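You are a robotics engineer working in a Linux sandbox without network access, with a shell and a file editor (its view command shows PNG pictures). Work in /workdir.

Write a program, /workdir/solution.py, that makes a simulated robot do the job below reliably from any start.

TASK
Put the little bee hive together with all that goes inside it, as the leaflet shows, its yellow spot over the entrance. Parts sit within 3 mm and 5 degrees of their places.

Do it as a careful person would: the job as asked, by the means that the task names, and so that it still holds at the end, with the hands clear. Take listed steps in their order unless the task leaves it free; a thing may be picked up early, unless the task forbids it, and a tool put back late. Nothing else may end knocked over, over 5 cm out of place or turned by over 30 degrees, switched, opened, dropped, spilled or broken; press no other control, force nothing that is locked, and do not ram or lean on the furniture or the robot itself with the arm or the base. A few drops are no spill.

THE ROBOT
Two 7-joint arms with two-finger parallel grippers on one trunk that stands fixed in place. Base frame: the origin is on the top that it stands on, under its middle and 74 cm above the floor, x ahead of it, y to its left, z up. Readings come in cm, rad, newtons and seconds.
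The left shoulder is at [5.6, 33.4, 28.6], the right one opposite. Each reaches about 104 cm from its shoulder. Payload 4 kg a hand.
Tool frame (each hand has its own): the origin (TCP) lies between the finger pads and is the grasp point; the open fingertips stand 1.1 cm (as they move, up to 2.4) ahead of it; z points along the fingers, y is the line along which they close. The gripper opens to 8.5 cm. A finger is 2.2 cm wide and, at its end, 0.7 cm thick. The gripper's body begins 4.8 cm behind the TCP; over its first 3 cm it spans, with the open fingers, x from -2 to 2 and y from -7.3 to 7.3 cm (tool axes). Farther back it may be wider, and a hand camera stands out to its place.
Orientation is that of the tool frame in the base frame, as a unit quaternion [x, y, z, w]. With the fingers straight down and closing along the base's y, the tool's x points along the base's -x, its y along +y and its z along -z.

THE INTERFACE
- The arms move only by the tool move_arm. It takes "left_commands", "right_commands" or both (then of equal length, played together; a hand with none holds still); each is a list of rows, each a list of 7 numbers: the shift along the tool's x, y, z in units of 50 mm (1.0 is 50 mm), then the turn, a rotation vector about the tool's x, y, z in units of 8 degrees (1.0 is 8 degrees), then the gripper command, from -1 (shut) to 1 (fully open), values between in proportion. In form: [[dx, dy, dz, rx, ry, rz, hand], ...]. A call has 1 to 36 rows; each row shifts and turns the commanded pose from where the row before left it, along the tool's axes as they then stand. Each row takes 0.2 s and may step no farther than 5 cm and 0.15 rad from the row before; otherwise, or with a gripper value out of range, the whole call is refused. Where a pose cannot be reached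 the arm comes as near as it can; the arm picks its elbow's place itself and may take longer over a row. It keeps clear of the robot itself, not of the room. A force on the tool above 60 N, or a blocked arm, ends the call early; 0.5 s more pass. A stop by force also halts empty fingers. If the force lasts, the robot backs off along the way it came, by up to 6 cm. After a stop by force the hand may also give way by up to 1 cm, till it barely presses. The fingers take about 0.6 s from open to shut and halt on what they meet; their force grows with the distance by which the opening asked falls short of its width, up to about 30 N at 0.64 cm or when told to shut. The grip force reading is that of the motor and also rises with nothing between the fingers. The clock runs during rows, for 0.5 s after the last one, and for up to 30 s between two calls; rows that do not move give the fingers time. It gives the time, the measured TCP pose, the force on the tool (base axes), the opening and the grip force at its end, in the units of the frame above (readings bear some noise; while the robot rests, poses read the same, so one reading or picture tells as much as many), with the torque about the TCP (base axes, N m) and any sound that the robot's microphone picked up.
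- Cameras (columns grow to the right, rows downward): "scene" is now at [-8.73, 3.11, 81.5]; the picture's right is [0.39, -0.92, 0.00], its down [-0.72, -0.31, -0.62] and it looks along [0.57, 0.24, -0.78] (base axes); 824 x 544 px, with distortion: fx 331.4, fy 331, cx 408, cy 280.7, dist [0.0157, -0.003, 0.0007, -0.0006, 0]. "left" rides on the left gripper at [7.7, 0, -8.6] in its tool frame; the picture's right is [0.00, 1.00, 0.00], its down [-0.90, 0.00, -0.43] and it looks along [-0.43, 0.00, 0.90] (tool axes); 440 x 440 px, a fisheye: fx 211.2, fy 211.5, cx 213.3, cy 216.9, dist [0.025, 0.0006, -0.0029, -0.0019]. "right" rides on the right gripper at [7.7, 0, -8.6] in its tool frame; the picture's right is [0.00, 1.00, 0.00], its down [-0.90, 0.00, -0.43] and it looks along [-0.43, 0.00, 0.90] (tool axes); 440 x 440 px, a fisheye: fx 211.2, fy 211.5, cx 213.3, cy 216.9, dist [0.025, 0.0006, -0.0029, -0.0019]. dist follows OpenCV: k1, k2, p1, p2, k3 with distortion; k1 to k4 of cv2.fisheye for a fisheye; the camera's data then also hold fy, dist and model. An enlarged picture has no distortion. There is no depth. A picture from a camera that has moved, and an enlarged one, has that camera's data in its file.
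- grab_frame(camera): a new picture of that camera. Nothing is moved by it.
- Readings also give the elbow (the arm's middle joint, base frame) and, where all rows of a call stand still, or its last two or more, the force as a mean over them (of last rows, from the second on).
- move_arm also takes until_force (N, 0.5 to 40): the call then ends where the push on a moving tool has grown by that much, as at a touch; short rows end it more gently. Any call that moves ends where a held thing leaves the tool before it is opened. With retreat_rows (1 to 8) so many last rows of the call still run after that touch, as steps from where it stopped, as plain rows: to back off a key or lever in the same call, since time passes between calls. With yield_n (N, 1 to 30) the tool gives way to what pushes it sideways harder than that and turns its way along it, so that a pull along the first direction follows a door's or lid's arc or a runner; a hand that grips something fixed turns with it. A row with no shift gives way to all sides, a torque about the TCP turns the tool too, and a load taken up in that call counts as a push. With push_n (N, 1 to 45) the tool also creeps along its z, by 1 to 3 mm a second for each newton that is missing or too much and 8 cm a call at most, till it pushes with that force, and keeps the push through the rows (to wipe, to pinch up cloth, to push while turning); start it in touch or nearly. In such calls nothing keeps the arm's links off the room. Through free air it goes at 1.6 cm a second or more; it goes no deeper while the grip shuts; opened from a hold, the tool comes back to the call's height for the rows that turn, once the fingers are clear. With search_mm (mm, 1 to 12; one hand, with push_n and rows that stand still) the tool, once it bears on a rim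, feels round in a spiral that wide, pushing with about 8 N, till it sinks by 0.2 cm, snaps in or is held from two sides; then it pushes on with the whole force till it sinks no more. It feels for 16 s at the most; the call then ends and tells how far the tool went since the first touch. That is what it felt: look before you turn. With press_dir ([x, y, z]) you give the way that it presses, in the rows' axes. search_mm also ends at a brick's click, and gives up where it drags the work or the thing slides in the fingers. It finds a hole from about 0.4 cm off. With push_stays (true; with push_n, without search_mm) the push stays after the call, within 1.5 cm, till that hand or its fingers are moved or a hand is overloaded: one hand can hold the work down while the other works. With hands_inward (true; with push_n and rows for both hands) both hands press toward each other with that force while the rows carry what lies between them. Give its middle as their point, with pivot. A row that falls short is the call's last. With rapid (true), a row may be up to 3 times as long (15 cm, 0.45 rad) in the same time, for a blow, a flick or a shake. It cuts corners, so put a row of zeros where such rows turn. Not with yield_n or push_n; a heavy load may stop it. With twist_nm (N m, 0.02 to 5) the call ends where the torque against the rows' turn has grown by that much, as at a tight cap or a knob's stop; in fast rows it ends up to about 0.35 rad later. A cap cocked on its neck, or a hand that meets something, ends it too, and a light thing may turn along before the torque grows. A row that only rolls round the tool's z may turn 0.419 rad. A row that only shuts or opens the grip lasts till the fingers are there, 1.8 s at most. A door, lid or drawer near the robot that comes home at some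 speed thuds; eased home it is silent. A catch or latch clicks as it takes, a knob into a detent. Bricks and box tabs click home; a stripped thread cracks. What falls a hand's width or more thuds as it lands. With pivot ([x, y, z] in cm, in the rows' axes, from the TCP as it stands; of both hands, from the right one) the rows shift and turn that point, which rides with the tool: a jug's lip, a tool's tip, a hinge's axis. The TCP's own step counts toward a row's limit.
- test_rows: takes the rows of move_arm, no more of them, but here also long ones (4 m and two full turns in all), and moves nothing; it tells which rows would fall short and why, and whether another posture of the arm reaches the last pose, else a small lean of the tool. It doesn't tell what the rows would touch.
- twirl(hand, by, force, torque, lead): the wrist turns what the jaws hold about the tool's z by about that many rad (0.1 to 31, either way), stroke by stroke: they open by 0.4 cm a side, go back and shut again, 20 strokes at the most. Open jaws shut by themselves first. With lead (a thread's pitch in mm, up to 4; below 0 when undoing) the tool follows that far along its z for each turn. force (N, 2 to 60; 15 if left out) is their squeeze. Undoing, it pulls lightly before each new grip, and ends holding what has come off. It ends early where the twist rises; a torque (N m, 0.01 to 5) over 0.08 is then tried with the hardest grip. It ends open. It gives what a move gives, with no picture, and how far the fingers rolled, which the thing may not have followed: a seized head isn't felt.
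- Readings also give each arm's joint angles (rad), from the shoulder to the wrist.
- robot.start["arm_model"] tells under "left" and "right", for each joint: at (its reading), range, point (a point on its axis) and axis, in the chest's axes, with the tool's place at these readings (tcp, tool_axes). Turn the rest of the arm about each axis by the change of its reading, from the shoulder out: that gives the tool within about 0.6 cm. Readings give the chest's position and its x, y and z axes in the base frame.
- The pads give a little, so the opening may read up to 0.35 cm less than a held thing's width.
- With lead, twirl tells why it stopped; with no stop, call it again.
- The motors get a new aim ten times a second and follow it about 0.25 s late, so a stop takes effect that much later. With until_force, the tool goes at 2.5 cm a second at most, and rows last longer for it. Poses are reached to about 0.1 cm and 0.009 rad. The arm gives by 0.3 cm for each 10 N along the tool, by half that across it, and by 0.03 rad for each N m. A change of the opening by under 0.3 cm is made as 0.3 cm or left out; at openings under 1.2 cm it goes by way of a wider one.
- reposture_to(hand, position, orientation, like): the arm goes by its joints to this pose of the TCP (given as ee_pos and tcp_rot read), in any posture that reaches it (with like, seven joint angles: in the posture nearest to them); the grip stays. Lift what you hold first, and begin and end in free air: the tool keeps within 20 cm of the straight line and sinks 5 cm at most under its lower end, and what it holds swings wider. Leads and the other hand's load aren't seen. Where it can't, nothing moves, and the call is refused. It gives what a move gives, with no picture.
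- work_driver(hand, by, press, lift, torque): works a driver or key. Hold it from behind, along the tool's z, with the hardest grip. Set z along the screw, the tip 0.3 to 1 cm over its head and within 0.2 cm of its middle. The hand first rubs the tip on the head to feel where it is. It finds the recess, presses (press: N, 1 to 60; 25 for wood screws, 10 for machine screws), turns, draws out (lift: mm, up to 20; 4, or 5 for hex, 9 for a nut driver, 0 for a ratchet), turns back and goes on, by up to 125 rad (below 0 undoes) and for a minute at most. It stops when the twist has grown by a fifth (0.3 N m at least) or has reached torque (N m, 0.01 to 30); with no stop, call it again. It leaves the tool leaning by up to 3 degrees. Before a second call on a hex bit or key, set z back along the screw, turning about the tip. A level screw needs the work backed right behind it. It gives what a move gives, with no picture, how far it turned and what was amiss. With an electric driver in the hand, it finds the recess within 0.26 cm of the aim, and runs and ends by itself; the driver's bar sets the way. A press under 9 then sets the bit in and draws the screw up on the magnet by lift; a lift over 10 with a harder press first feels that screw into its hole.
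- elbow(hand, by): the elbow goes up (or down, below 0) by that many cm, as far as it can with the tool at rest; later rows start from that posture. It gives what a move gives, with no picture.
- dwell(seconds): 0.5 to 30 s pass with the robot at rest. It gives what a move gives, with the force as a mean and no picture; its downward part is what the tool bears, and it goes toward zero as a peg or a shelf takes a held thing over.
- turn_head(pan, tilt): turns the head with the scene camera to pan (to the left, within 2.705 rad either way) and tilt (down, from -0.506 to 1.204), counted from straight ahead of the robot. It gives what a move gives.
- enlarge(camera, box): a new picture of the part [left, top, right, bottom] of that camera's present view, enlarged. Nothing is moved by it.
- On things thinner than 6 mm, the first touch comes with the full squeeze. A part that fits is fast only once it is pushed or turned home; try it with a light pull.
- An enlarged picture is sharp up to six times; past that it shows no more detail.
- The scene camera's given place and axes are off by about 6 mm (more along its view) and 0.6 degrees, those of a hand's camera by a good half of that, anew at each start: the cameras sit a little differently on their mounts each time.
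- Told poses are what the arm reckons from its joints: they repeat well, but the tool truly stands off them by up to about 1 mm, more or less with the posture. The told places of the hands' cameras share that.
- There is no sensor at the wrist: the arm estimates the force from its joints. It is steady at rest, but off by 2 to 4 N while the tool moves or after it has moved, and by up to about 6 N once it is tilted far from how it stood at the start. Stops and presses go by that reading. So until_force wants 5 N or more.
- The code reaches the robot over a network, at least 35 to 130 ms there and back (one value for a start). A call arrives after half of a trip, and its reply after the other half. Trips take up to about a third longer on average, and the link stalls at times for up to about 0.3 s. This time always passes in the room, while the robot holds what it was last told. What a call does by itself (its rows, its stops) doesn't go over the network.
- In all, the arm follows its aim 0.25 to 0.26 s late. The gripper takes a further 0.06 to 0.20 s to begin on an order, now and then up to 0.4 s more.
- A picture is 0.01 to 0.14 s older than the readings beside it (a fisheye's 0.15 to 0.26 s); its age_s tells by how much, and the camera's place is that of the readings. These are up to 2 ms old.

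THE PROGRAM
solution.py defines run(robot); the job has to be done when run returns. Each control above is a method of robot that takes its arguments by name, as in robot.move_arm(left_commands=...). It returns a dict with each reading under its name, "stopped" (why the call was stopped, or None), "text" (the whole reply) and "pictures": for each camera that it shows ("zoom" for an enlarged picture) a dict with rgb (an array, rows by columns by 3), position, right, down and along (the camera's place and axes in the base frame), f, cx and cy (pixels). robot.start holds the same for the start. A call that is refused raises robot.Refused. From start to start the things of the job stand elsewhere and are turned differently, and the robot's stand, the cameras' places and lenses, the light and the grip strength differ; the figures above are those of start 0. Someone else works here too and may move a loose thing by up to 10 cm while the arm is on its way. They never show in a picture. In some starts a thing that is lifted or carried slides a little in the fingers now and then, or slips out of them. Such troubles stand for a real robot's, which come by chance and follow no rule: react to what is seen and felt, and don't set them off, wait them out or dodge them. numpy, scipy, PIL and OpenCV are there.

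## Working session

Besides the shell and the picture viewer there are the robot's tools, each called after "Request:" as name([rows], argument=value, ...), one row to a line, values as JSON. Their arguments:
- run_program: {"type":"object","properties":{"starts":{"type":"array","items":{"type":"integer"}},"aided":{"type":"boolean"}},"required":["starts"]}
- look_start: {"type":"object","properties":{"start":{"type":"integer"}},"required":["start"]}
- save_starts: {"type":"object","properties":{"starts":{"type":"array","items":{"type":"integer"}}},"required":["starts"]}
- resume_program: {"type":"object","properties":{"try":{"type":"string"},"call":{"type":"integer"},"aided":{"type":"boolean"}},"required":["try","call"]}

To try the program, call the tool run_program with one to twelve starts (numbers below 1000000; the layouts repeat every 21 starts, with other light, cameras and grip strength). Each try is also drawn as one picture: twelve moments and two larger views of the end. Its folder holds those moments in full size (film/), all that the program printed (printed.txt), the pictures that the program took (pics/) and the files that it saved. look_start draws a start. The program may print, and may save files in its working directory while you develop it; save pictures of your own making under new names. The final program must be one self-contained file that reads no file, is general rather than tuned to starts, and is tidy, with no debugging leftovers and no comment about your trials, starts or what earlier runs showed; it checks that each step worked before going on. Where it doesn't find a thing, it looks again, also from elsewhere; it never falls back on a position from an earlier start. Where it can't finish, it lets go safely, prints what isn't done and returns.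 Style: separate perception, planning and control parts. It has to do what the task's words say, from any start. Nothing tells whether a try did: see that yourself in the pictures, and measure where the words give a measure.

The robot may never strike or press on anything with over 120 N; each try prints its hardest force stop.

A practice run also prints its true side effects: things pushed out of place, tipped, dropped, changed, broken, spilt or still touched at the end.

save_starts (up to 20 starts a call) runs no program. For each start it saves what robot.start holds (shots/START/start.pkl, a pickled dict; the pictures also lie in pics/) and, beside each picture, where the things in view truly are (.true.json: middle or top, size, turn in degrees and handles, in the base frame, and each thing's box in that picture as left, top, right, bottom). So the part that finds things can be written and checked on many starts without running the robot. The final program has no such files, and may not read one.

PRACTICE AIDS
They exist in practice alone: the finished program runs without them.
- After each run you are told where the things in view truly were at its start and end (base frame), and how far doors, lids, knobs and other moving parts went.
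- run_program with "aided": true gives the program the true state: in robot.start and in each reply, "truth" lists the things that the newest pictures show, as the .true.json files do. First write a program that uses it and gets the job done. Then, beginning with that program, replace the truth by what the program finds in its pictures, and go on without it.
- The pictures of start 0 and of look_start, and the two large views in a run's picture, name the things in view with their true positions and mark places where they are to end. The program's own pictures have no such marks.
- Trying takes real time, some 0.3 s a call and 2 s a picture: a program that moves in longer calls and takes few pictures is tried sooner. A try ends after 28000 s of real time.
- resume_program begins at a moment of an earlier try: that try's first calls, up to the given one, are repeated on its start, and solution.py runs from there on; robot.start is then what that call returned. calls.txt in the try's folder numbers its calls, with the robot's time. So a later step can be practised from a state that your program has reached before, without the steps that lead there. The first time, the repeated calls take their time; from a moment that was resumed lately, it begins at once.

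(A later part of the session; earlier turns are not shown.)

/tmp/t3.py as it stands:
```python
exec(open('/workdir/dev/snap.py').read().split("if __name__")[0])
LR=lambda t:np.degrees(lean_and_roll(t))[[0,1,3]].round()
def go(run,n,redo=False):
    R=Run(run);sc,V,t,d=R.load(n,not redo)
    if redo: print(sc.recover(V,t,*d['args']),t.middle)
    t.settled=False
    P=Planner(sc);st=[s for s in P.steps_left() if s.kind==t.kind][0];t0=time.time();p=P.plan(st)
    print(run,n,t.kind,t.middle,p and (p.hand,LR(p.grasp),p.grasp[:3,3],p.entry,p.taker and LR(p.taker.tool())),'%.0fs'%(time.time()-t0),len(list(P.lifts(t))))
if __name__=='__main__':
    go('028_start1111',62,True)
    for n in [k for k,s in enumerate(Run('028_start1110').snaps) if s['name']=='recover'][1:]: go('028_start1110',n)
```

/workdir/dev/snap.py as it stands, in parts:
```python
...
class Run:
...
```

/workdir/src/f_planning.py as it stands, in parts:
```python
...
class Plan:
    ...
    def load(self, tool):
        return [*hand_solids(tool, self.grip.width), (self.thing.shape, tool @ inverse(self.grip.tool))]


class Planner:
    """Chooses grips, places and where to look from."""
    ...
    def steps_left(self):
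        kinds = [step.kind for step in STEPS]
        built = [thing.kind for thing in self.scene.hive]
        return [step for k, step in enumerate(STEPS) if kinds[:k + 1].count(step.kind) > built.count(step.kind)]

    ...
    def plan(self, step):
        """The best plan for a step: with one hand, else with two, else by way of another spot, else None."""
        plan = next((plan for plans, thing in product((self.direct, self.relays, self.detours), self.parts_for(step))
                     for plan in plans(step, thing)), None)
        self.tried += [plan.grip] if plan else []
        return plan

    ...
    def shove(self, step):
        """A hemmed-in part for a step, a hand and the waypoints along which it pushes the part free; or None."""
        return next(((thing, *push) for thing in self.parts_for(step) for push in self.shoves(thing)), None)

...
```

```bash
cd /workdir && cat src/e_percept.py
```

```text
# For each material: the ranges of hue (degrees), saturation and brightness.
COLOURS = {
    "blue": ((175, 230), (0.14, 1), (0.1, 1)),
    "green": ((95, 170), (0.33, 1), (0.08, 1)),
    "red": ((-12, 16), (0.52, 1), (0.2, 1)),
    "orange": ((10, 40), (0.72, 1), (0.1, 1)),
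    "yellow": ((38, 64), (0.5, 1), (0.3, 1)),
    "wood": ((12, 44), (0.27, 0.75), (0.15, 1)),
    "wax": ((22, 50), (0.55, 1), (0.08, 1)),
    "cell": ((18, 48), (0.42, 0.9), (0.15, 1)),
    "cream": ((-180, 180), (0, 0.33), (0.42, 1)),
    "white": ((-180, 180), (0, 0.3), (0.38, 1)),
    "tin": ((-180, 180), (0, 0.3), (0.35, 1)),
    "slate": ((-180, 180), (0, 0.25), (0.12, 0.55)),
    "hole": ((-180, 180), (0, 1), (0, 0.25)),
}
COLOURS["grid"] = COLOURS["green"]
WAYS = 8  # edge directions that are told apart


@dataclass(eq=False)
class Thing:
    kind: str
    pose: np.ndarray
    settled: bool = True  # it rests flat on something, so its height and tilt are known
    gripped: bool = False

    @property
    def shape(self):
        return (GRIPPED_SHAPES if self.gripped else SHAPES)[self.kind]

    @property
    def middle(self):
        return transform(self.pose, self.shape.middle)

    @property
    def corners(self):
        return transform(self.pose, self.shape.corners)


def solids_of(things):
    return [(thing.shape, thing.pose) for thing in things]


def interpolate(image, pixels):
    grid = pixels.reshape(len(pixels), -1, 2).astype(np.float32)
    values = cv2.remap(image, grid, None, cv2.INTER_LINEAR, borderMode=cv2.BORDER_REPLICATE)
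    return values.reshape(pixels.shape[:-1] + image.shape[2:])


@dataclass(eq=False)
class Mount:
    """How a camera truly sits against its told place, and how far its bearer may turn off its own."""
    play: float
    error: np.ndarray = field(default_factory=lambda: np.eye(4))


class View:
    """A picture, the place that it was taken from and the robot's own parts that may be in it."""

    def __init__(self, picture, mount, solids, limbs):
        self.rgb, self.lens, self.told = picture["rgb"], Lens(picture), camera_pose(picture)
        self.mount, self.solids, self.limbs = mount, solids, limbs
        self.wobble = np.eye(4)  # how far the arm or head stood off its told pose
        self.maps = {}

    @property
    def place(self):
        return self.told @ self.mount.error @ self.wobble

    def project(self, points):
        return self.lens.pixels(transform(inverse(self.place), points))

    def scale(self, point):
        """Pixels to a cm at a point."""
        return self.lens.focal[0] / length(point - self.place[:3, 3])

    def depth(self, rays, solids):
        """How far rays from the camera go before they meet the solids or the robot."""
        eye, depth = self.place[:3, 3], np.full(len(rays), np.inf)
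        for swell, some in ((0.0, solids), (0.15, self.solids)):
            for shape, frame in some:
                depth = np.minimum(depth, shape.cast(transform(inverse(frame), eye), rays @ frame[:3, :3], swell))
        balls = self.limbs - eye
        along = rays @ balls.T
        met = (along > 0) & ((balls ** 2).sum(1) - along ** 2 < ARM_RADIUS ** 2)
        return np.minimum(depth, np.where(met, along, np.inf).min(1, initial=np.inf))

    def sees(self, points, solids):
        rays = points - self.place[:3, 3]
        shown = self.lens.shows(self.project(points))
        shown[shown] = self.depth(unit(rays[shown]), solids) > length(rays[shown]) - 0.1
        return shown

    def edges_of(self, thing, others):
        """The places and directions of the thing's edge points that are in sight."""
        shown = thing.shape.edges_in_sight(transform(inverse(thing.pose), self.place[:3, 3]))
        places, ways = transform(thing.pose, thing.shape.edges[0][shown]), thing.shape.edges[1][shown]
        shown = self.sees(places, solids_of(other for other in others if other is not thing))
        return places[shown], ways[shown] @ thing.pose[:3, :3].T

    @cached_property
    def smooth(self):
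        return cv2.GaussianBlur(np.log(self.rgb.astype(np.float32) + 25), (0, 0), 0.7)

    def colour_map(self, material):
        """How well each pixel's colour goes with a material, from 0 to 255."""
        if material not in self.maps:
            hsv = cv2.cvtColor(cv2.blur(self.rgb, (3, 3)).astype(np.float32) / 255, cv2.COLOR_RGB2HSV)
            (first, last), *ranges = COLOURS[material]
            off_hue = np.abs((hsv[..., 0] - (first + last) / 2 + 180) % 360 - 180) - (last - first) / 2
            fit = np.clip(1 - off_hue / 8, 0, 1)
            for channel, (low, high) in zip((1, 2), ranges):
                fit *= np.clip(1 - np.maximum(low - hsv[..., channel], hsv[..., channel] - high) / 0.1, 0, 1)
            self.maps[material] = np.rint(255 * fit).astype(np.uint8)
        return self.maps[material]

    def edge_maps(self, slack):
        """For each direction, how strong an edge lies within some pixels of each pixel, from 0 to 255."""
        slack = min((1, 2, 3, 4, 6, 8, 11, 16), key=lambda level: abs(np.log(level / slack)))
        if slack not in self.maps:
            across, down = (cv2.Sobel(self.smooth, cv2.CV_32F, *order) / 8 for order in ((1, 0), (0, 1)))
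            disc = cv2.getStructuringElement(cv2.MORPH_ELLIPSE, (slack | 1, slack | 1))
            maps = []
            for angle in np.arange(WAYS) * np.pi / WAYS:
                step = length(down * np.cos(angle) - across * np.sin(angle))
                drift = length(across * np.cos(angle) + down * np.sin(angle))
                strength = np.maximum(step - 1.5 * drift, 0).astype(np.float32)
                strength = strength ** 2 / (strength ** 2 + 0.05 ** 2)
                maps.append(cv2.GaussianBlur(cv2.dilate(strength, disc), (0, 0), slack / 2.5))
            self.maps[slack] = np.rint(255 * np.array(maps)).astype(np.uint8)
        return self.maps[slack]

    def depth_map(self, solids):
        """The depth of the solids and the robot at every fourth pixel."""
        width, height = self.lens.size
        pixels = np.stack(np.meshgrid(np.arange(1.5, width + 1, 4), np.arange(1.5, height + 1, 4)), -1)
        rays = self.lens.rays(pixels.reshape(-1, 2)) @ self.place[:3, :3].T
        return self.depth(rays, solids).reshape(pixels.shape[:2])

    def steps_across(self, places, ways, reach):
        """For each edge point: its normal in the picture, and where and how strong the steps of colour along it are."""
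        pixels = self.project(places)
        along = unit(self.project(places + 0.02 * ways) - pixels)
        normals = along[:, ::-1] * (-1, 1)
        offsets = steps(int(reach) + 1, 0.5)
        line = pixels[:, None] + normals[:, None] * offsets[:, None]
        colours = sum(interpolate(self.smooth, line + along[:, None] * k) for k in (-2, 0, 2)) / 3
        slope = length(colours[:, 2:] - colours[:, :-2])
        before, here, after = slope[:, :-2], slope[:, 1:-1], slope[:, 2:]
        peak = (here > before) & (here >= after) & (here > 0.02)
        where = offsets[2:-2] + 0.25 * (before - after) / np.minimum(before - 2 * here + after, -1e-6)
        strength = np.where(peak, here / (here + 0.08), 0) ** 2
        best = np.argsort(-strength, axis=1)[:, :6]
        return normals, np.take_along_axis(where * peak, best, 1), np.take_along_axis(strength, best, 1)


# ------------------------------------------------------------------------ fitting edges

@dataclass
class Freedom:
    """Things that move as one, and how far along and about the axes of a frame they may be off."""
    things: list
    frame: np.ndarray
    spread: tuple


def standing(things, shift=0.5, rise=1e-3):
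    return Freedom(things, pose(things[0].middle), (shift, shift, rise, 1e-4, 1e-4, shift / 8))


def unbound(thing):
    return Freedom([thing], pose(thing.middle), (0.4, 0.4, 0.4, 0.05, 0.05, 0.05))


def gripped(thing, tool):
    return Freedom([thing], tool, (0.3, 0.12, 0.3, 0.015, 0.05, 0.015))


def fit(views, freedoms, scenery, blurs=(0.2, 0.1, 0.05), calibrate=False):
    """Moves the free things, and the views a little, until the things' edges lie on those in the pictures."""
    for view in views:
        view.wobble = np.eye(4)
    mounts = list(dict.fromkeys(view.mount for view in views)) if calibrate else []
    spreads = ([freedom.spread for freedom in freedoms] + [(0.05,) * 3 + (view.mount.play,) * 3 for view in views]
               + [(0.8,) * 3 + (0.012,) * 3] * len(mounts))
    slots = {id(unknown): 6 * k + np.arange(6) for k, unknown in enumerate([*freedoms, *views, *mounts])}
    firmness = 1 / np.concatenate(spreads) ** 2
    moved = np.zeros(len(firmness))
    for blur in blurs:
        readings = []
        for view, freedom in product(views, freedoms):
            cameras = [view, view.mount] if calibrate else [view]
            for thing in freedom.things:
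                places, ways = view.edges_of(thing, scenery)
                if len(places) < 6:
                    continue
                scale, pixels = view.scale(places.mean(0)), view.project(places)
                normals, where, strength = view.steps_across(places, ways, max(3, 3 * blur * scale))
                pull = np.stack([((view.project(places + 1e-3 * axis) - pixels) * normals).sum(1) * 1e3
                                 for axis in (X, Y, Z)], 1)
                rates = np.hstack([twist_rates(freedom.frame, places, pull)]
                                  + [-twist_rates(view.place, places, pull)] * len(cameras))
                readings.append((np.concatenate([slots[id(unknown)] for unknown in (freedom, *cameras)]),
                                 rates, where, strength, max(0.8, blur * scale)))
        change = solve_edges(readings, firmness, moved)
        moved += change
        motion = lambda unknown: pose(*change[slots[id(unknown)]].reshape(2, 3))
        for freedom in freedoms:
            for thing in freedom.things:
                thing.pose = freedom.frame @ motion(freedom) @ inverse(freedom.frame) @ thing.pose
        for view in views:
            view.wobble = view.wobble @ motion(view)
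        for mount in mounts:
            mount.error = mount.error @ motion(mount)


def solve_edges(readings, firmness, moved):
    """Least squares in which each edge point is drawn to the steps of colour near it."""
    change = np.zeros(len(moved))
    for _ in range(8):
        normal, right = np.diag(firmness), -firmness * (moved + change)
        for slots, rates, where, strength, width in readings:
            miss = where - (rates @ change[slots])[:, None]
            share = strength * np.exp(-0.5 * (miss / width) ** 2)
            share /= (share.sum(1, keepdims=True) + 0.1) * 5 * width ** 2
            normal[np.ix_(slots, slots)] += rates.T @ (rates * share.sum(1, keepdims=True))
            right[slots] += rates.T @ (share * miss).sum(1)
        change += np.linalg.solve(normal, right)
    return change


def twist_rates(frame, places, pull):
    """How fast edge points move in the picture with a shift and a turn in the frame's axes."""
    pull = pull @ frame[:3, :3]
    return np.c_[pull, np.cross(transform(inverse(frame), places), pull)]


def evidence(views, thing, scenery, unseen=0.0):
    """How well the views bear out that the thing is where it is thought to be, from 0 to 1."""
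    met, colours = [], []
    for view in views:
        places, ways = view.edges_of(thing, scenery)
        if len(places) < 6:
            continue
        _, where, strength = view.steps_across(places, ways, 5)
        width = max(1.0, 0.06 * view.scale(thing.middle))
        met.append((np.minimum(strength / 0.15, 1) * np.exp(-0.5 * (where / width) ** 2)).max(1))
        shown = thing.shape.faces_in_sight(transform(inverse(thing.pose), view.place[:3, 3]))
        places, materials = transform(thing.pose, thing.shape.faces[0][shown]), thing.shape.faces[2][shown]
        shown = view.sees(places, solids_of(other for other in scenery if other is not thing))
        for material in set(materials[shown]) - {"grid"}:  # the grid shows whatever is behind it
            colours.append(interpolate(view.colour_map(material), view.project(places[shown & (materials == material)])))
    if sum(map(len, met)) < 15 or not colours:
        return unseen
    return float(np.concatenate(met).mean() * np.sqrt(np.concatenate(colours).mean() / 255))


# ------------------------------------------------------------------------ searching

CERTAIN, SURE, DOUBTFUL = 0.6, 0.45, 0.3  # evidence
CELL = 0.5  # of a map of heights
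SIGHT_LINES = np.array([way for way in product(range(-2, 3), repeat=3) if max(map(abs, way)) == 2], float)


@lru_cache(maxsize=None)
def sketch(kind):
    """A few edge and face points of a kind, and which of them show from each of SIGHT_LINES."""
    shape = SHAPES[kind]
    edges = np.random.default_rng(0).permutation(len(shape.edges[0]))[:220]
    faces = np.arange(110)
    eyes = shape.middle + 60 * unit(SIGHT_LINES + (0.03, 0.02, 0.01))
    return (edges, np.array([shape.edges_in_sight(eye, edges) for eye in eyes]),
            faces, np.array([shape.faces_in_sight(eye, faces) for eye in eyes]))


class Search:
    """Scores many poses of one kind of thing at once, by colour and by edges."""

    def __init__(self, views, kind, scenery):
        self.views, self.kind, self.shape = views, kind, SHAPES[kind]
        self.solids = solids_of(thing for thing in scenery if thing.kind != "board")
        self.depths = [view.depth_map(self.solids) for view in views]
        self.step = np.clip(self.shape.radius / 4, 0.7, 2.5)
        count = int(np.clip(1.3 * self.shape.radius / self.step, 3, 15)) * 4
        self.headings = np.outer(np.arange(count) * 2 * np.pi / count, Z)

    def scores(self, poses, slack):
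        """With no slack given, by colour alone."""
        if len(poses) > 3000:
            return np.concatenate([self.scores(some, slack) for some in np.array_split(poses, 2)])
        edges, edges_shown, faces, faces_shown = sketch(self.kind)
        sums, counts = np.zeros((2, len(poses))), np.zeros((2, len(poses)))
        for view, depth in zip(self.views, self.depths):
            local = (inverse(view.place) @ poses).astype(np.float32)
            turns, shifts = local[:, :3, :3], local[:, :3, 3]
            eyes = -np.einsum("kij,ki->kj", turns, shifts) - self.shape.middle
            lines = (eyes @ unit(SIGHT_LINES).T).argmax(1)

            def sample(places, shown):
                which, index = np.nonzero(shown[lines])
                points = (turns @ places.T.astype(np.float32))[which, :, index] + shifts[which]
                pixels = view.lens.pixels(points)
                cells = np.clip(pixels + 0.5, 0, view.lens.size - 1).astype(int)
                gap = depth[cells[:, 1] // 4, cells[:, 0] // 4] - length(points)
                free = view.lens.shows(pixels) & (gap > -0.3)
                return which[free], index[free], points[free], pixels[free], cells[free], gap[free] > 0.3
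< truncated lines 310-388 >
        random = np.random.default_rng(0)
        while reach > 0.25:
            trials = np.repeat(poses[:, None], 160, 1)
            middles = trials[:, 1:, :3, :3] @ self.shape.middle + trials[:, 1:, :3, 3]
            shifts, turns = random.normal(0, reach / 2.5, (2, 159, 3)) * random.uniform(0.3, 1.2, (159, 1))
            trials[:, 1:, :3, :3] = Rotation.from_rotvec(1.5 * turns / self.shape.radius).as_matrix() @ trials[:, 1:, :3, :3]
            trials[:, 1:, :3, 3] = middles + shifts - trials[:, 1:, :3, :3] @ self.shape.middle
            scores = np.array([self.scores(group, reach / 2) for group in trials])
            order = np.argsort(-scores.max(1))[:max(count, int(0.75 * len(poses)))]
            poses, reach = trials[order, scores.argmax(1)[order]], 0.8 * reach
        return poses[:count]

    def fallen_in(self, area, supports):
        """Likely poses of the thing after a fall within an area, any way up, on or against the supports."""
        low, high = bounds(np.array(area), self.shape.radius)
        tops = heights(supports, grid((low, high), CELL)).astype(np.float32)
        grounds = tops, cv2.erode(tops, np.ones((5, 5)))
        flat = np.array([pose(turn=heading)[:3, :3] @ lie[:3, :3] for lie in self.shape.lies for heading in self.headings])
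        turns = np.concatenate([flat, Rotation.random(500, 0).as_matrix()])
        spots = grid(area, self.step).reshape(-1, 2)
        promise = np.max([self.scores(self.dropped(turn[None], spots, ground, low), 2 * self.step)
                          for turn in turns[::23] for ground in grounds], 0)
        spots = spots[np.argsort(-promise)[:90]]
        poses = np.concatenate([self.likely(self.dropped(turns, spots, ground, low)) for ground in grounds])
        poses = self.jostle(self.best(poses, self.step, 50, apart=1.5 * self.step), 1.5 * self.step, 4)
        flips = Rotation.create_group("O").as_rotvec() @ poses[0, :3, :3].T
        return [*poses, *self.jostle(self.around(poses[:1], np.zeros((1, 3)), flips), self.step, 8)]


def in_hole(thing, other):
    """Whether the thing is a round part at one of the holes of the other."""
    spot = transform(inverse(other.pose), thing.middle)[:2]
    return thing.kind in ROUND and other.kind == "crown" and length(spot - [(0, SMALL_HOLE), (0, BIG_HOLE)]).min() < 1.2


def plausibility(thing, scenery):
    """Less than 1 if a thing would reach into another, be a drawing on the leaflet or have nothing to rest on."""
    own, holed = solids_of([thing]), [other for other in scenery if in_hole(thing, other)]
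    keep_out = [(KEEP_OUT, other.pose) for other in scenery if other.kind == "board" != thing.kind]
    for shape, frame in keep_out:
        at_middle, underneath = shape.solid_at(transform(inverse(frame), [thing.middle, thing.middle * (1, 1, 0) + X - Z]))
        if at_middle >= 0 or underneath < 0 and not thing.gripped:
            return 0.4
    room = min(gap(own, solids_of(without(scenery, thing, *holed)), 1), thing.corners[:, 2].min())
    if room < -0.22 and thing.kind != "board":
        return 0.4 if room < -0.3 else 0.85
    return 1.0 if thing.settled or thing.gripped or gap(own, solids_of(holed) + keep_out, room) < 0.7 else 0.75


def choose(views, thing, poses, freedom_of, scenery, along=(), habit=0.0):
    """Fits the thing from each pose, leaves it at the best and returns the evidence; habit favours the first."""
    others = [other for freedom in along for other in freedom.things]
    before, results = [other.pose for other in others], []
    for start in poses:
        thing.pose = start
        fit(views, [freedom_of(thing), *along], scenery)
        score = evidence(views, thing, scenery) * plausibility(thing, scenery)
        results.append((score + habit * (not results), score, thing.pose, [other.pose for other in others],
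                        [view.wobble for view in views]))
        for other, frame in zip(others, before):
            other.pose = frame
    _, score, thing.pose, frames, wobbles = max(results, key=lambda result: result[0])
    for other, frame in zip(others, frames):
        other.pose = frame
    for view, wobble in zip(views, wobbles):
        view.wobble = wobble
    return score


def without(things, *left_out):
    return [thing for thing in things if thing not in left_out]


def resting(thing):
    return standing([thing])


def relocate(views, thing, scenery, reach, freedom_of=resting, axes=(X, Y, Z), along=()):
    """Looks for the thing near where it is thought to be; farther off if it fits only in part. Returns the evidence."""
    search = Search(views, thing.kind, without(scenery, thing))
    for radius, habit in ((reach, 0.06), (max(reach, thing.shape.radius / 2), 0.2)):
        found = search.narrow(thing.pose[None], radius, axes, count=2)
        score = choose(views, thing, [thing.pose, *found], freedom_of, scenery, along, habit)
        if score > CERTAIN:
            break
    return score


def find(views, thing, scenery, area):
    """Looks for the thing standing upright anywhere in an area. Returns the evidence for the best guess."""
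    height = {"board": 0.0, "plug": BOARD_HEIGHT + 0.2}.get(thing.kind, BOARD_HEIGHT)
    poses = Search(views, thing.kind, without(scenery, thing)).standing_in(area, height)
    return choose(views, thing, poses, resting, scenery)


def still_there(views, thing, scenery):
    """False if the views show the thing's place and do not bear out that it is there."""
    before = thing.pose
    fit(views, [resting(thing)], scenery)
    score = evidence(views, thing, scenery, unseen=1.0) * plausibility(thing, scenery)
    thing.pose = before
    return score > CERTAIN


def find_fallen(views, thing, scenery, area, guesses, habit=0.0):
    """Looks for the thing any way up, in an area and near some poses. False, and nothing changes, if in vain."""
    before, others = thing.pose, without(scenery, thing)
    search = Search(views, thing.kind, others)
    poses = [*guesses, *search.jostle(np.array(guesses), 1.5, 2), *search.standing_in(area, BOARD_HEIGHT)[:3],
             *search.fallen_in(area, solids_of(others))]
    if thing.kind == "body":  # it looks nearly the same upside down, and is never carried high enough to turn over
        poses = [start for start in poses if angle_between(start, before) < 2]
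    if choose(views, thing, poses, unbound, scenery, habit=habit) < CERTAIN - 0.04:
        thing.pose = before
        return False
    relabel(thing)
    lay_flat(thing)
    return True


def lay_flat(thing):
    """Puts a thing that lies on the board, as nearly as can be seen, exactly onto it."""
    thing.settled = False
    for lie in thing.shape.lies[1 if thing.kind == "plug" else 0:]:  # a plug stands only in its socket
        up = thing.pose[:3, :3] @ lie[2, :3]
        rise = transform(lie, thing.shape.middle)[2] + BOARD_HEIGHT - thing.middle[2]
        if up[2] > np.cos(min(0.3 / thing.shape.radius, 0.1)) and abs(rise) < 0.15:
            thing.pose, thing.settled = shifted(turned(thing.pose, np.cross(up, Z), thing.middle), Z * rise), True


def relabel(thing):
    """Of the poses in which a symmetrical part looks the same, gives it the plainest."""
    frame = thing.pose
    if thing.kind in ROUND:
        level = abs(frame[2, 2]) > 0.95
        spin = np.arctan2(frame[1, 0], frame[1, 1]) if level else np.arctan2(frame[2, 1], -frame[2, 0])
        thing.pose = frame @ pose(turn=-Z * spin)
    elif thing.kind in ("fondant", "excluder") and frame[2, 2] < -0.2:
        thing.pose = turned(frame, frame[:3, 1] * np.pi, thing.middle)


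# ------------------------------------------------------------------------ the scene

LANDMARKS = ("body", "feeder", "floor", "roof")
KIT = (*LANDMARKS, "board", "fondant", "frame", "frame", "frame", "frame", "excluder", "crown", "block", "plug", "cork")


class Scene:
    """Where the things are and how the cameras sit, as the pictures have shown."""

    def __init__(self):
        self.things, self.hive = [], []
        self.mounts = {"scene": Mount(0.0007), **{hand: Mount(0.002) for hand in HANDS}}

    def one(self, kind):
        return next((thing for thing in self.things if thing.kind == kind), None)

    @property
    def corners(self):
        return np.concatenate([thing.corners for thing in self.things])

    @property
    def loose(self):
        return [thing for thing in without(self.things, *self.hive) if thing.kind not in FIXTURES]

    def area(self, point=(0, 0), reach=1000.0):
        """The part of the board, and of the table beside and behind it, that lies within reach of a point."""
        low, high = bounds(self.one("board").corners[:, :2], 5)
        low[0] += 5
        middle = np.clip(point[:2], low, high)
        return np.maximum(low, middle - reach), np.minimum(high, middle + reach)

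    def on_hive(self, thing):
        """Whether a thing's middle is in or over the hive."""
        low, high = bounds(np.concatenate([part.corners for part in self.hive]))
        return ((thing.middle > low) & (thing.middle < high))[:2].all()

    def missing(self, kinds):
        known = [thing.kind for thing in self.things]
        return [kind for k, kind in enumerate(kinds) if kinds[:k + 1].count(kind) > known.count(kind)]

    def discover(self, views, kinds, area):
        """Looks for those of the kinds that are not yet known."""
        for kind in self.missing(kinds):
            thing = Thing(kind, np.eye(4))
            least = SURE if kind in (*LANDMARKS, "board") else CERTAIN
            if find(views, thing, [*self.things, thing], self.area() if self.one("board") else area) > least:
                self.things.append(thing)
                if kind == "board":
                    thing.pose = thing.pose @ pose(turn=Z * np.pi * (thing.pose[0, 0] < 0))
                    self.things.append(Thing("rack", thing.pose))

    def calibrate(self, head, hands):
        """Sets the cameras' mounts right by the things that all of them see."""
        before = {thing: thing.middle for thing in self.things}
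        self.things = [thing for thing in self.things if relocate(hands, thing, self.things, 4) > DOUBTFUL]
        if self.things:
            shift = np.median([thing.middle - before[thing] for thing in self.things], 0)
            head.mount.error = inverse(head.told) @ shifted(head.told @ head.mount.error, shift)
            self.refine([head, *hands], (0.4, 0.25, 0.12, 0.06))

    def refine(self, views, blurs=(0.12, 0.06, 0.04)):
        fit(views, [resting(thing) for thing in self.things], self.things, blurs, calibrate=True)
        for thing in self.things:
            relabel(thing)

    def confirm(self, views, thing):
        """Measures a loose thing anew. False, and nothing changes, if it isn't near its place."""
        before, as_it_was = thing.pose, evidence(views, thing, self.things)
        if relocate(views, thing, self.things, 1.5, resting if thing.settled else unbound) < max(SURE, as_it_was - 0.06):
            thing.pose = before
            return as_it_was > SURE
        return True

    def recover(self, views, thing, area, guesses):
        """Looks in an area for a thing, any way up, and for what it has upset. False if it isn't found."""
        movable = without(self.loose, thing) + [other for other in self.hive if other.kind in ROUND]
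        doubted = [other for other in movable if not still_there(views, other, without(self.things, thing))]
        if not find_fallen(views, thing, without(self.things, *doubted), area, guesses):
            return False
        while doubted:
            other = doubted.pop()
            known, middle = without(self.things, *doubted), other.middle
            if not still_there(views, other, known):
                found = find_fallen(views, other, known, self.area(middle, 13), [other.pose], habit=0.1)
                if length(other.middle - middle) > 0.3 if found else evidence(views, other, known, 1.0) < DOUBTFUL:
                    self.hive = without(self.hive, other)
        return True

    def let_fall(self, thing):
        """Takes it that a part which has slipped out went straight down."""
        others = solids_of(without(self.things, thing))
        while thing.corners[:, 2].min() > 0.5 and gap([(thing.shape, shifted(thing.pose, -0.3 * Z))], others, 0) > -0.1:
            thing.pose = shifted(thing.pose, -0.3 * Z)

    def take_in(self, thing, seat):
        """Counts a part as one with the hive from now on, level and at the height of its seat."""
        local = inverse(seat) @ thing.pose
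        thing.pose = seat @ pose(transform(local, thing.shape.top) * (1, 1, 0), Z * np.arctan2(local[1, 0], local[0, 0]))
        self.hive.append(thing)

    def hive_evidence(self, views):
        scores = [evidence(views, thing, self.things, None) for thing in self.hive if thing.shape.radius > 10]
        return max([score for score in scores if score is not None] or [SURE])

    def trace_hive(self, views):
        """Follows the hive as a whole if it has been moved."""
        marker = self.one("body") if self.one("body") in self.hive else self.hive[0]
        before, places = marker.pose, [inverse(marker.pose) @ thing.pose for thing in self.hive]
        search = Search(views, marker.kind, without(self.things, *self.hive))
        results = []
        for start in (before, *search.standing_in(self.area(marker.middle, 13), before[2, 3])):
            for thing, place in zip(self.hive, places):
                thing.pose = start @ place
            fit(views, [standing(self.hive)], self.things)
            results.append((self.hive_evidence(views) - 0.03 * angle_between(before, marker.pose), marker.pose))
        score, best = max(results, key=lambda result: result[0])
        for thing, place in zip(self.hive, places):
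            thing.pose = (best if score > SURE else before) @ place
        return score > SURE

    def refresh(self, views):
        """Follows whatever the views show to have been set down elsewhere."""
        for thing in self.loose:
            before = thing.pose
            if thing.settled and evidence(views, thing, self.things, unseen=1.0) < DOUBTFUL \
                    and find(views, thing, self.things, self.area(thing.middle, 13)) < CERTAIN:
                thing.pose = before
        if self.hive_evidence(views) < SURE:
            self.trace_hive(views)

    def measure(self, views, thing, tool=None):
        """Measures a part, held by a tool or let go, together with the hive. False if either isn't seen."""
        fit(views, [standing(self.hive)], self.things)
        if self.hive_evidence(views) < SURE and not self.trace_hive(views) and self.hive_evidence(views) < DOUBTFUL:
            return False
        freedom_of = unbound if tool is None else lambda thing: gripped(thing, tool)
        axes = (X, Z, Y) if tool is None else tool[:3, [0, 2, 1]].T
        return relocate(views, thing, self.things, 1.5, freedom_of, axes, [standing(self.hive)]) > SURE - 0.05
```

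```bash
cd /workdir && grep -n "shove\|no plan\|recover" runs/029_start2004/log.txt | cut -c1-170 | head -30
```

```text
34: 117.4   #6 recover True block [69.62 13.38  1.6 ] [-0.  -0.  -0.3] moved [ 0.89  0.04 -0.06] ev 0.86 [0.97, 0.96, 0.86, 0.74]  true [69.6, 13.5, 1.6] y90.0 t0 err [ 0
75: 214.8   #17 recover True body [49.11 -4.99  5.9 ] [ 0.  -0.  -0.5] moved [-1.11 -3.82 -3.67] ev 0.86 [0.88, 0.84, 0.81, 0.89]  true [49.1, -5.0, 5.9] y90.0 t0 err [ 0
114: 303.7   #28 recover True excluder [66.51 -1.01  6.95] [-0. -0. -0.] moved [ 0.07  0.08 -0.06] ev 0.81 [0.88, 0.78, 0.73, 0.86]  true [66.5, -1.0, 7.0] y90.0 t0 err [
156: 395.4   #39 recover True frame [66.49 -7.47  6.5 ] [16.1  3.1 -5.4] moved [ 0.83 -2.64 -1.88] ev 0.57 [0.53, 0.63, 0.58, 0.54]  true [66.3, -8.2, 6.1] y90.0 t27 err 
167: 441.6   #43 recover True frame [65.76 -7.53  6.68] [17.8 -0.   0.2] moved [0.09 0.05 0.1 ] ev 0.60 [0.51, 0.51, 0.69, 0.63]  true [66.4, -8.1, 6.1] y90.0 t26 err [-0
180: 487.7   #47 recover True frame [ 66.5  -16.07   5.95] [ -0.   0. 180.] moved [0.06 0.01 0.  ] ev 0.54 [0.35, 0.81, 0.5, 0.54]  true [66.5, -16.0, 6.0] y90.0 t0 err [
193: 533.7   #51 recover True frame [ 66.48 -16.09   5.95] [  0.   0. 180.] moved [0.04 0.   0.  ] ev 0.50 [0.95, 0.38, 0.6, 0.5]  true [66.5, -16.0, 6.0] y90.0 t0 err [-
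206: 584.6   #55 recover True frame [ 66.47 -12.71   5.89] [ -0.  -31.4 177.2] moved [ 0.03  3.39 -0.06] ev 0.83 [0.88, 0.86, 0.76, 0.79]  true [66.5, -12.7, 5.9] y90.0 t
217: 640.1   #59 recover True frame [66.35 -7.93  6.06] [23.8 -0.1  0. ] moved [-0.23  0.44 -0.5 ] ev 0.88 [0.89, 0.92, 0.84, 0.88]  true [66.4, -7.9, 6.1] y90.0 t24 err 
235: 683.0   #63 recover True frame [ 66.39 -24.6    2.77] [115.3   0.    0.1] moved [ 0.32 -4.61 -5.68] ev 0.90 [0.91, 0.92, 0.91, 0.87]  true [66.4, -24.6, 2.8] y-90.0 
273: 782.3 !! no plan
274: 782.3 !! shove frame None
276: 807.9   #73 recover True frame [ 66.48 -12.68   5.87] [ -0.2 -31.4 177.2] moved [ 0.01  0.03 -0.02] ev 0.88 [0.83, 0.95, 0.82, 0.9]  true [66.5, -12.7, 5.9] y90.0 t2
278: 807.9 !! no plan
279: 807.9 !! shove frame None
281: 841.5   #74 recover True frame [ 66.5  -12.65   5.86] [ -0.2 -31.6 177.2] moved [ 0.02  0.02 -0.  ] ev 0.88 [0.93, 0.86, 0.82, 0.91]  true [66.5, -12.7, 5.9] y90.0 t
283: 841.5 !! no plan
284: 841.5 !! shove frame None
286: 868.4   #75 recover True frame [ 66.52 -12.71   5.83] [ -0.1 -31.7 177.1] moved [ 0.02 -0.06 -0.03] ev 0.88 [0.88, 0.91, 0.81, 0.9]  true [66.5, -12.7, 5.9] y90.0 t2
288: 868.4 !! no plan
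289: 868.4 !! Impasse build_in no plan twice
292: 868.4 !! no plan
293: 868.4 !! shove frame ('right', array([ 73.65, -17.43,   7.84]), array([ 60.05, -17.43,   7.84]))
297: 934.5   #76 recover True frame [ 53.96 -15.65   5.95] [ -0.   0. 177.] moved [-12.49   0.4   -0.  ] ev 0.87 [0.86, 0.87, 0.91, 0.87]  true [54.0, -15.6, 6.0] y87.0 t
341:1032.6   #87 recover True feeder [66.88 33.9   4.65] [   0.     0.  -179.9] moved [-0.08  0.03  0.02] ev 0.90 [0.93, 0.95, 0.86, 0.84]  true [66.9, 33.9, 4.7] y90.0 t
385:1116.6   #98 recover True fondant [66.58  7.26  4.79] [ 0.4  8.3 -2.8] moved [ 2.24 -2.45 -0.74] ev 0.96 [0.98, 0.97, 0.94, 0.95]  true [66.6, 7.3, 4.9] y87.0 t8 err 
429:1215.3   #109 recover True crown [62.56 38.8   5.39] [ 0.8 25.5 -3.3] moved [ 0.54 -0.42 -2.58] ev 0.91 [0.95, 0.91, 0.89, 0.88]  true [62.6, 38.8, 5.3] y87.0 t26 err
468:1309.9   #120 recover True cork [69.55 27.12  1.95] [-0.  0.  0.] moved [ 0.06  0.   -0.18] ev 0.88 [0.84, 0.92, 0.88, 0.0]  true [69.6, 27.2, 2.0] y90.0 t0 err [-0.0
507:1394.8   #131 recover True plug [69.54 21.75  2.97] [-4.5 -0.  -0. ] moved [ 0.15 -0.16  0.06] ev 0.87 [0.9, 0.91, 0.82, 0.0]  true [69.6, 22.0, 3.0] y94.0 t0 err [-0
546:1490.1   #142 recover True roof [50.37 46.92  4.5 ] [0.  0.  0.5] moved [ 0.32  0.37 -0.11] ev 0.79 [0.94, 0.84, 0.71, 0.7]  true [50.4, 46.9, 4.5] y91.0 t0 err [-0.0
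```

```bash
cd /workdir && cat > /tmp/t9.py <<'EOF'
exec(open('/tmp/t3.py').read().split("if __name__=='__main__':\n    go(")[0])
R=Run('029_start2004');sc,V,t,d=R.load(73,True);t.settled=False
P=Planner(sc);st=P.steps_left()[0];t0=time.time();p=P.plan(st);print(st.kind,p and (p.thing.middle,p.hand,LR(p.grasp)),time.time()-t0)
t0=time.time();s=P.shove(st);print(s and (s[0].middle,s[1],s[2][1][:3,3],s[2][2][:3,3]),time.time()-t0)
EOF
OMP_NUM_THREADS=1 python3 /tmp/t9.py; cat /tmp/t8.py; ls runs | grep -c 023; ls runs | grep 023
```

```text
frame None 8.206988096237183
(array([ 66.45, -16.05,   5.95]), 'right', array([ 73.65, -17.43,   7.84]), array([ 60.05, -17.43,   7.84])) 1.6005842685699463
exec(open('/workdir/dev/snap.py').read().split("if __name__")[0])
_ff=find_fallen
def find_fallen(v,t,*a,**k):
    r=_ff(v,t,*a,**k);LOG.append((t.kind,r));return r
for spec in sys.argv[1:]:
    run,ns=spec.split(':');R=Run(run)
    for n in ([k for k,s in enumerate(R.snaps) if s['name']=='recover'] if ns=='all' else map(int,ns.split(','))):
        sc,V,t,d=R.load(n);LOG=[];t0=time.process_time();h=len(sc.hive)
        r=sc.recover(V,t,*d['args'])
        bad=[(x.kind,x.middle.round(1).tolist(),truth(d,x)['centre']) for x in sc.loose+[y for y in sc.hive if y.kind in ROUND] if length(x.middle-truth(d,x)['centre'])>.4]
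        print(run,n,t.kind,r,'was',d['result'],LOG[1:],'%.0fs'%(time.process_time()-t0),'hive-%d'%(h-len(sc.hive)) if h>len(sc.hive) else '','BAD %s'%bad if bad else '',flush=True)
6
023_start1104
023_start1105
023_start1106
023_start1107
023_start1108
023_start1109
```

```bash
cd /workdir && cp -r src /tmp/src_2115 && (OMP_NUM_THREADS=1 nohup python3 /tmp/t8.py 023_start1104:all 023_start1105:all 023_start1106:all 023_start1107:all 023_start1108:all 023_start1109:all > /tmp/reg023.txt 2>&1 &)
```

```text
(no output)
```

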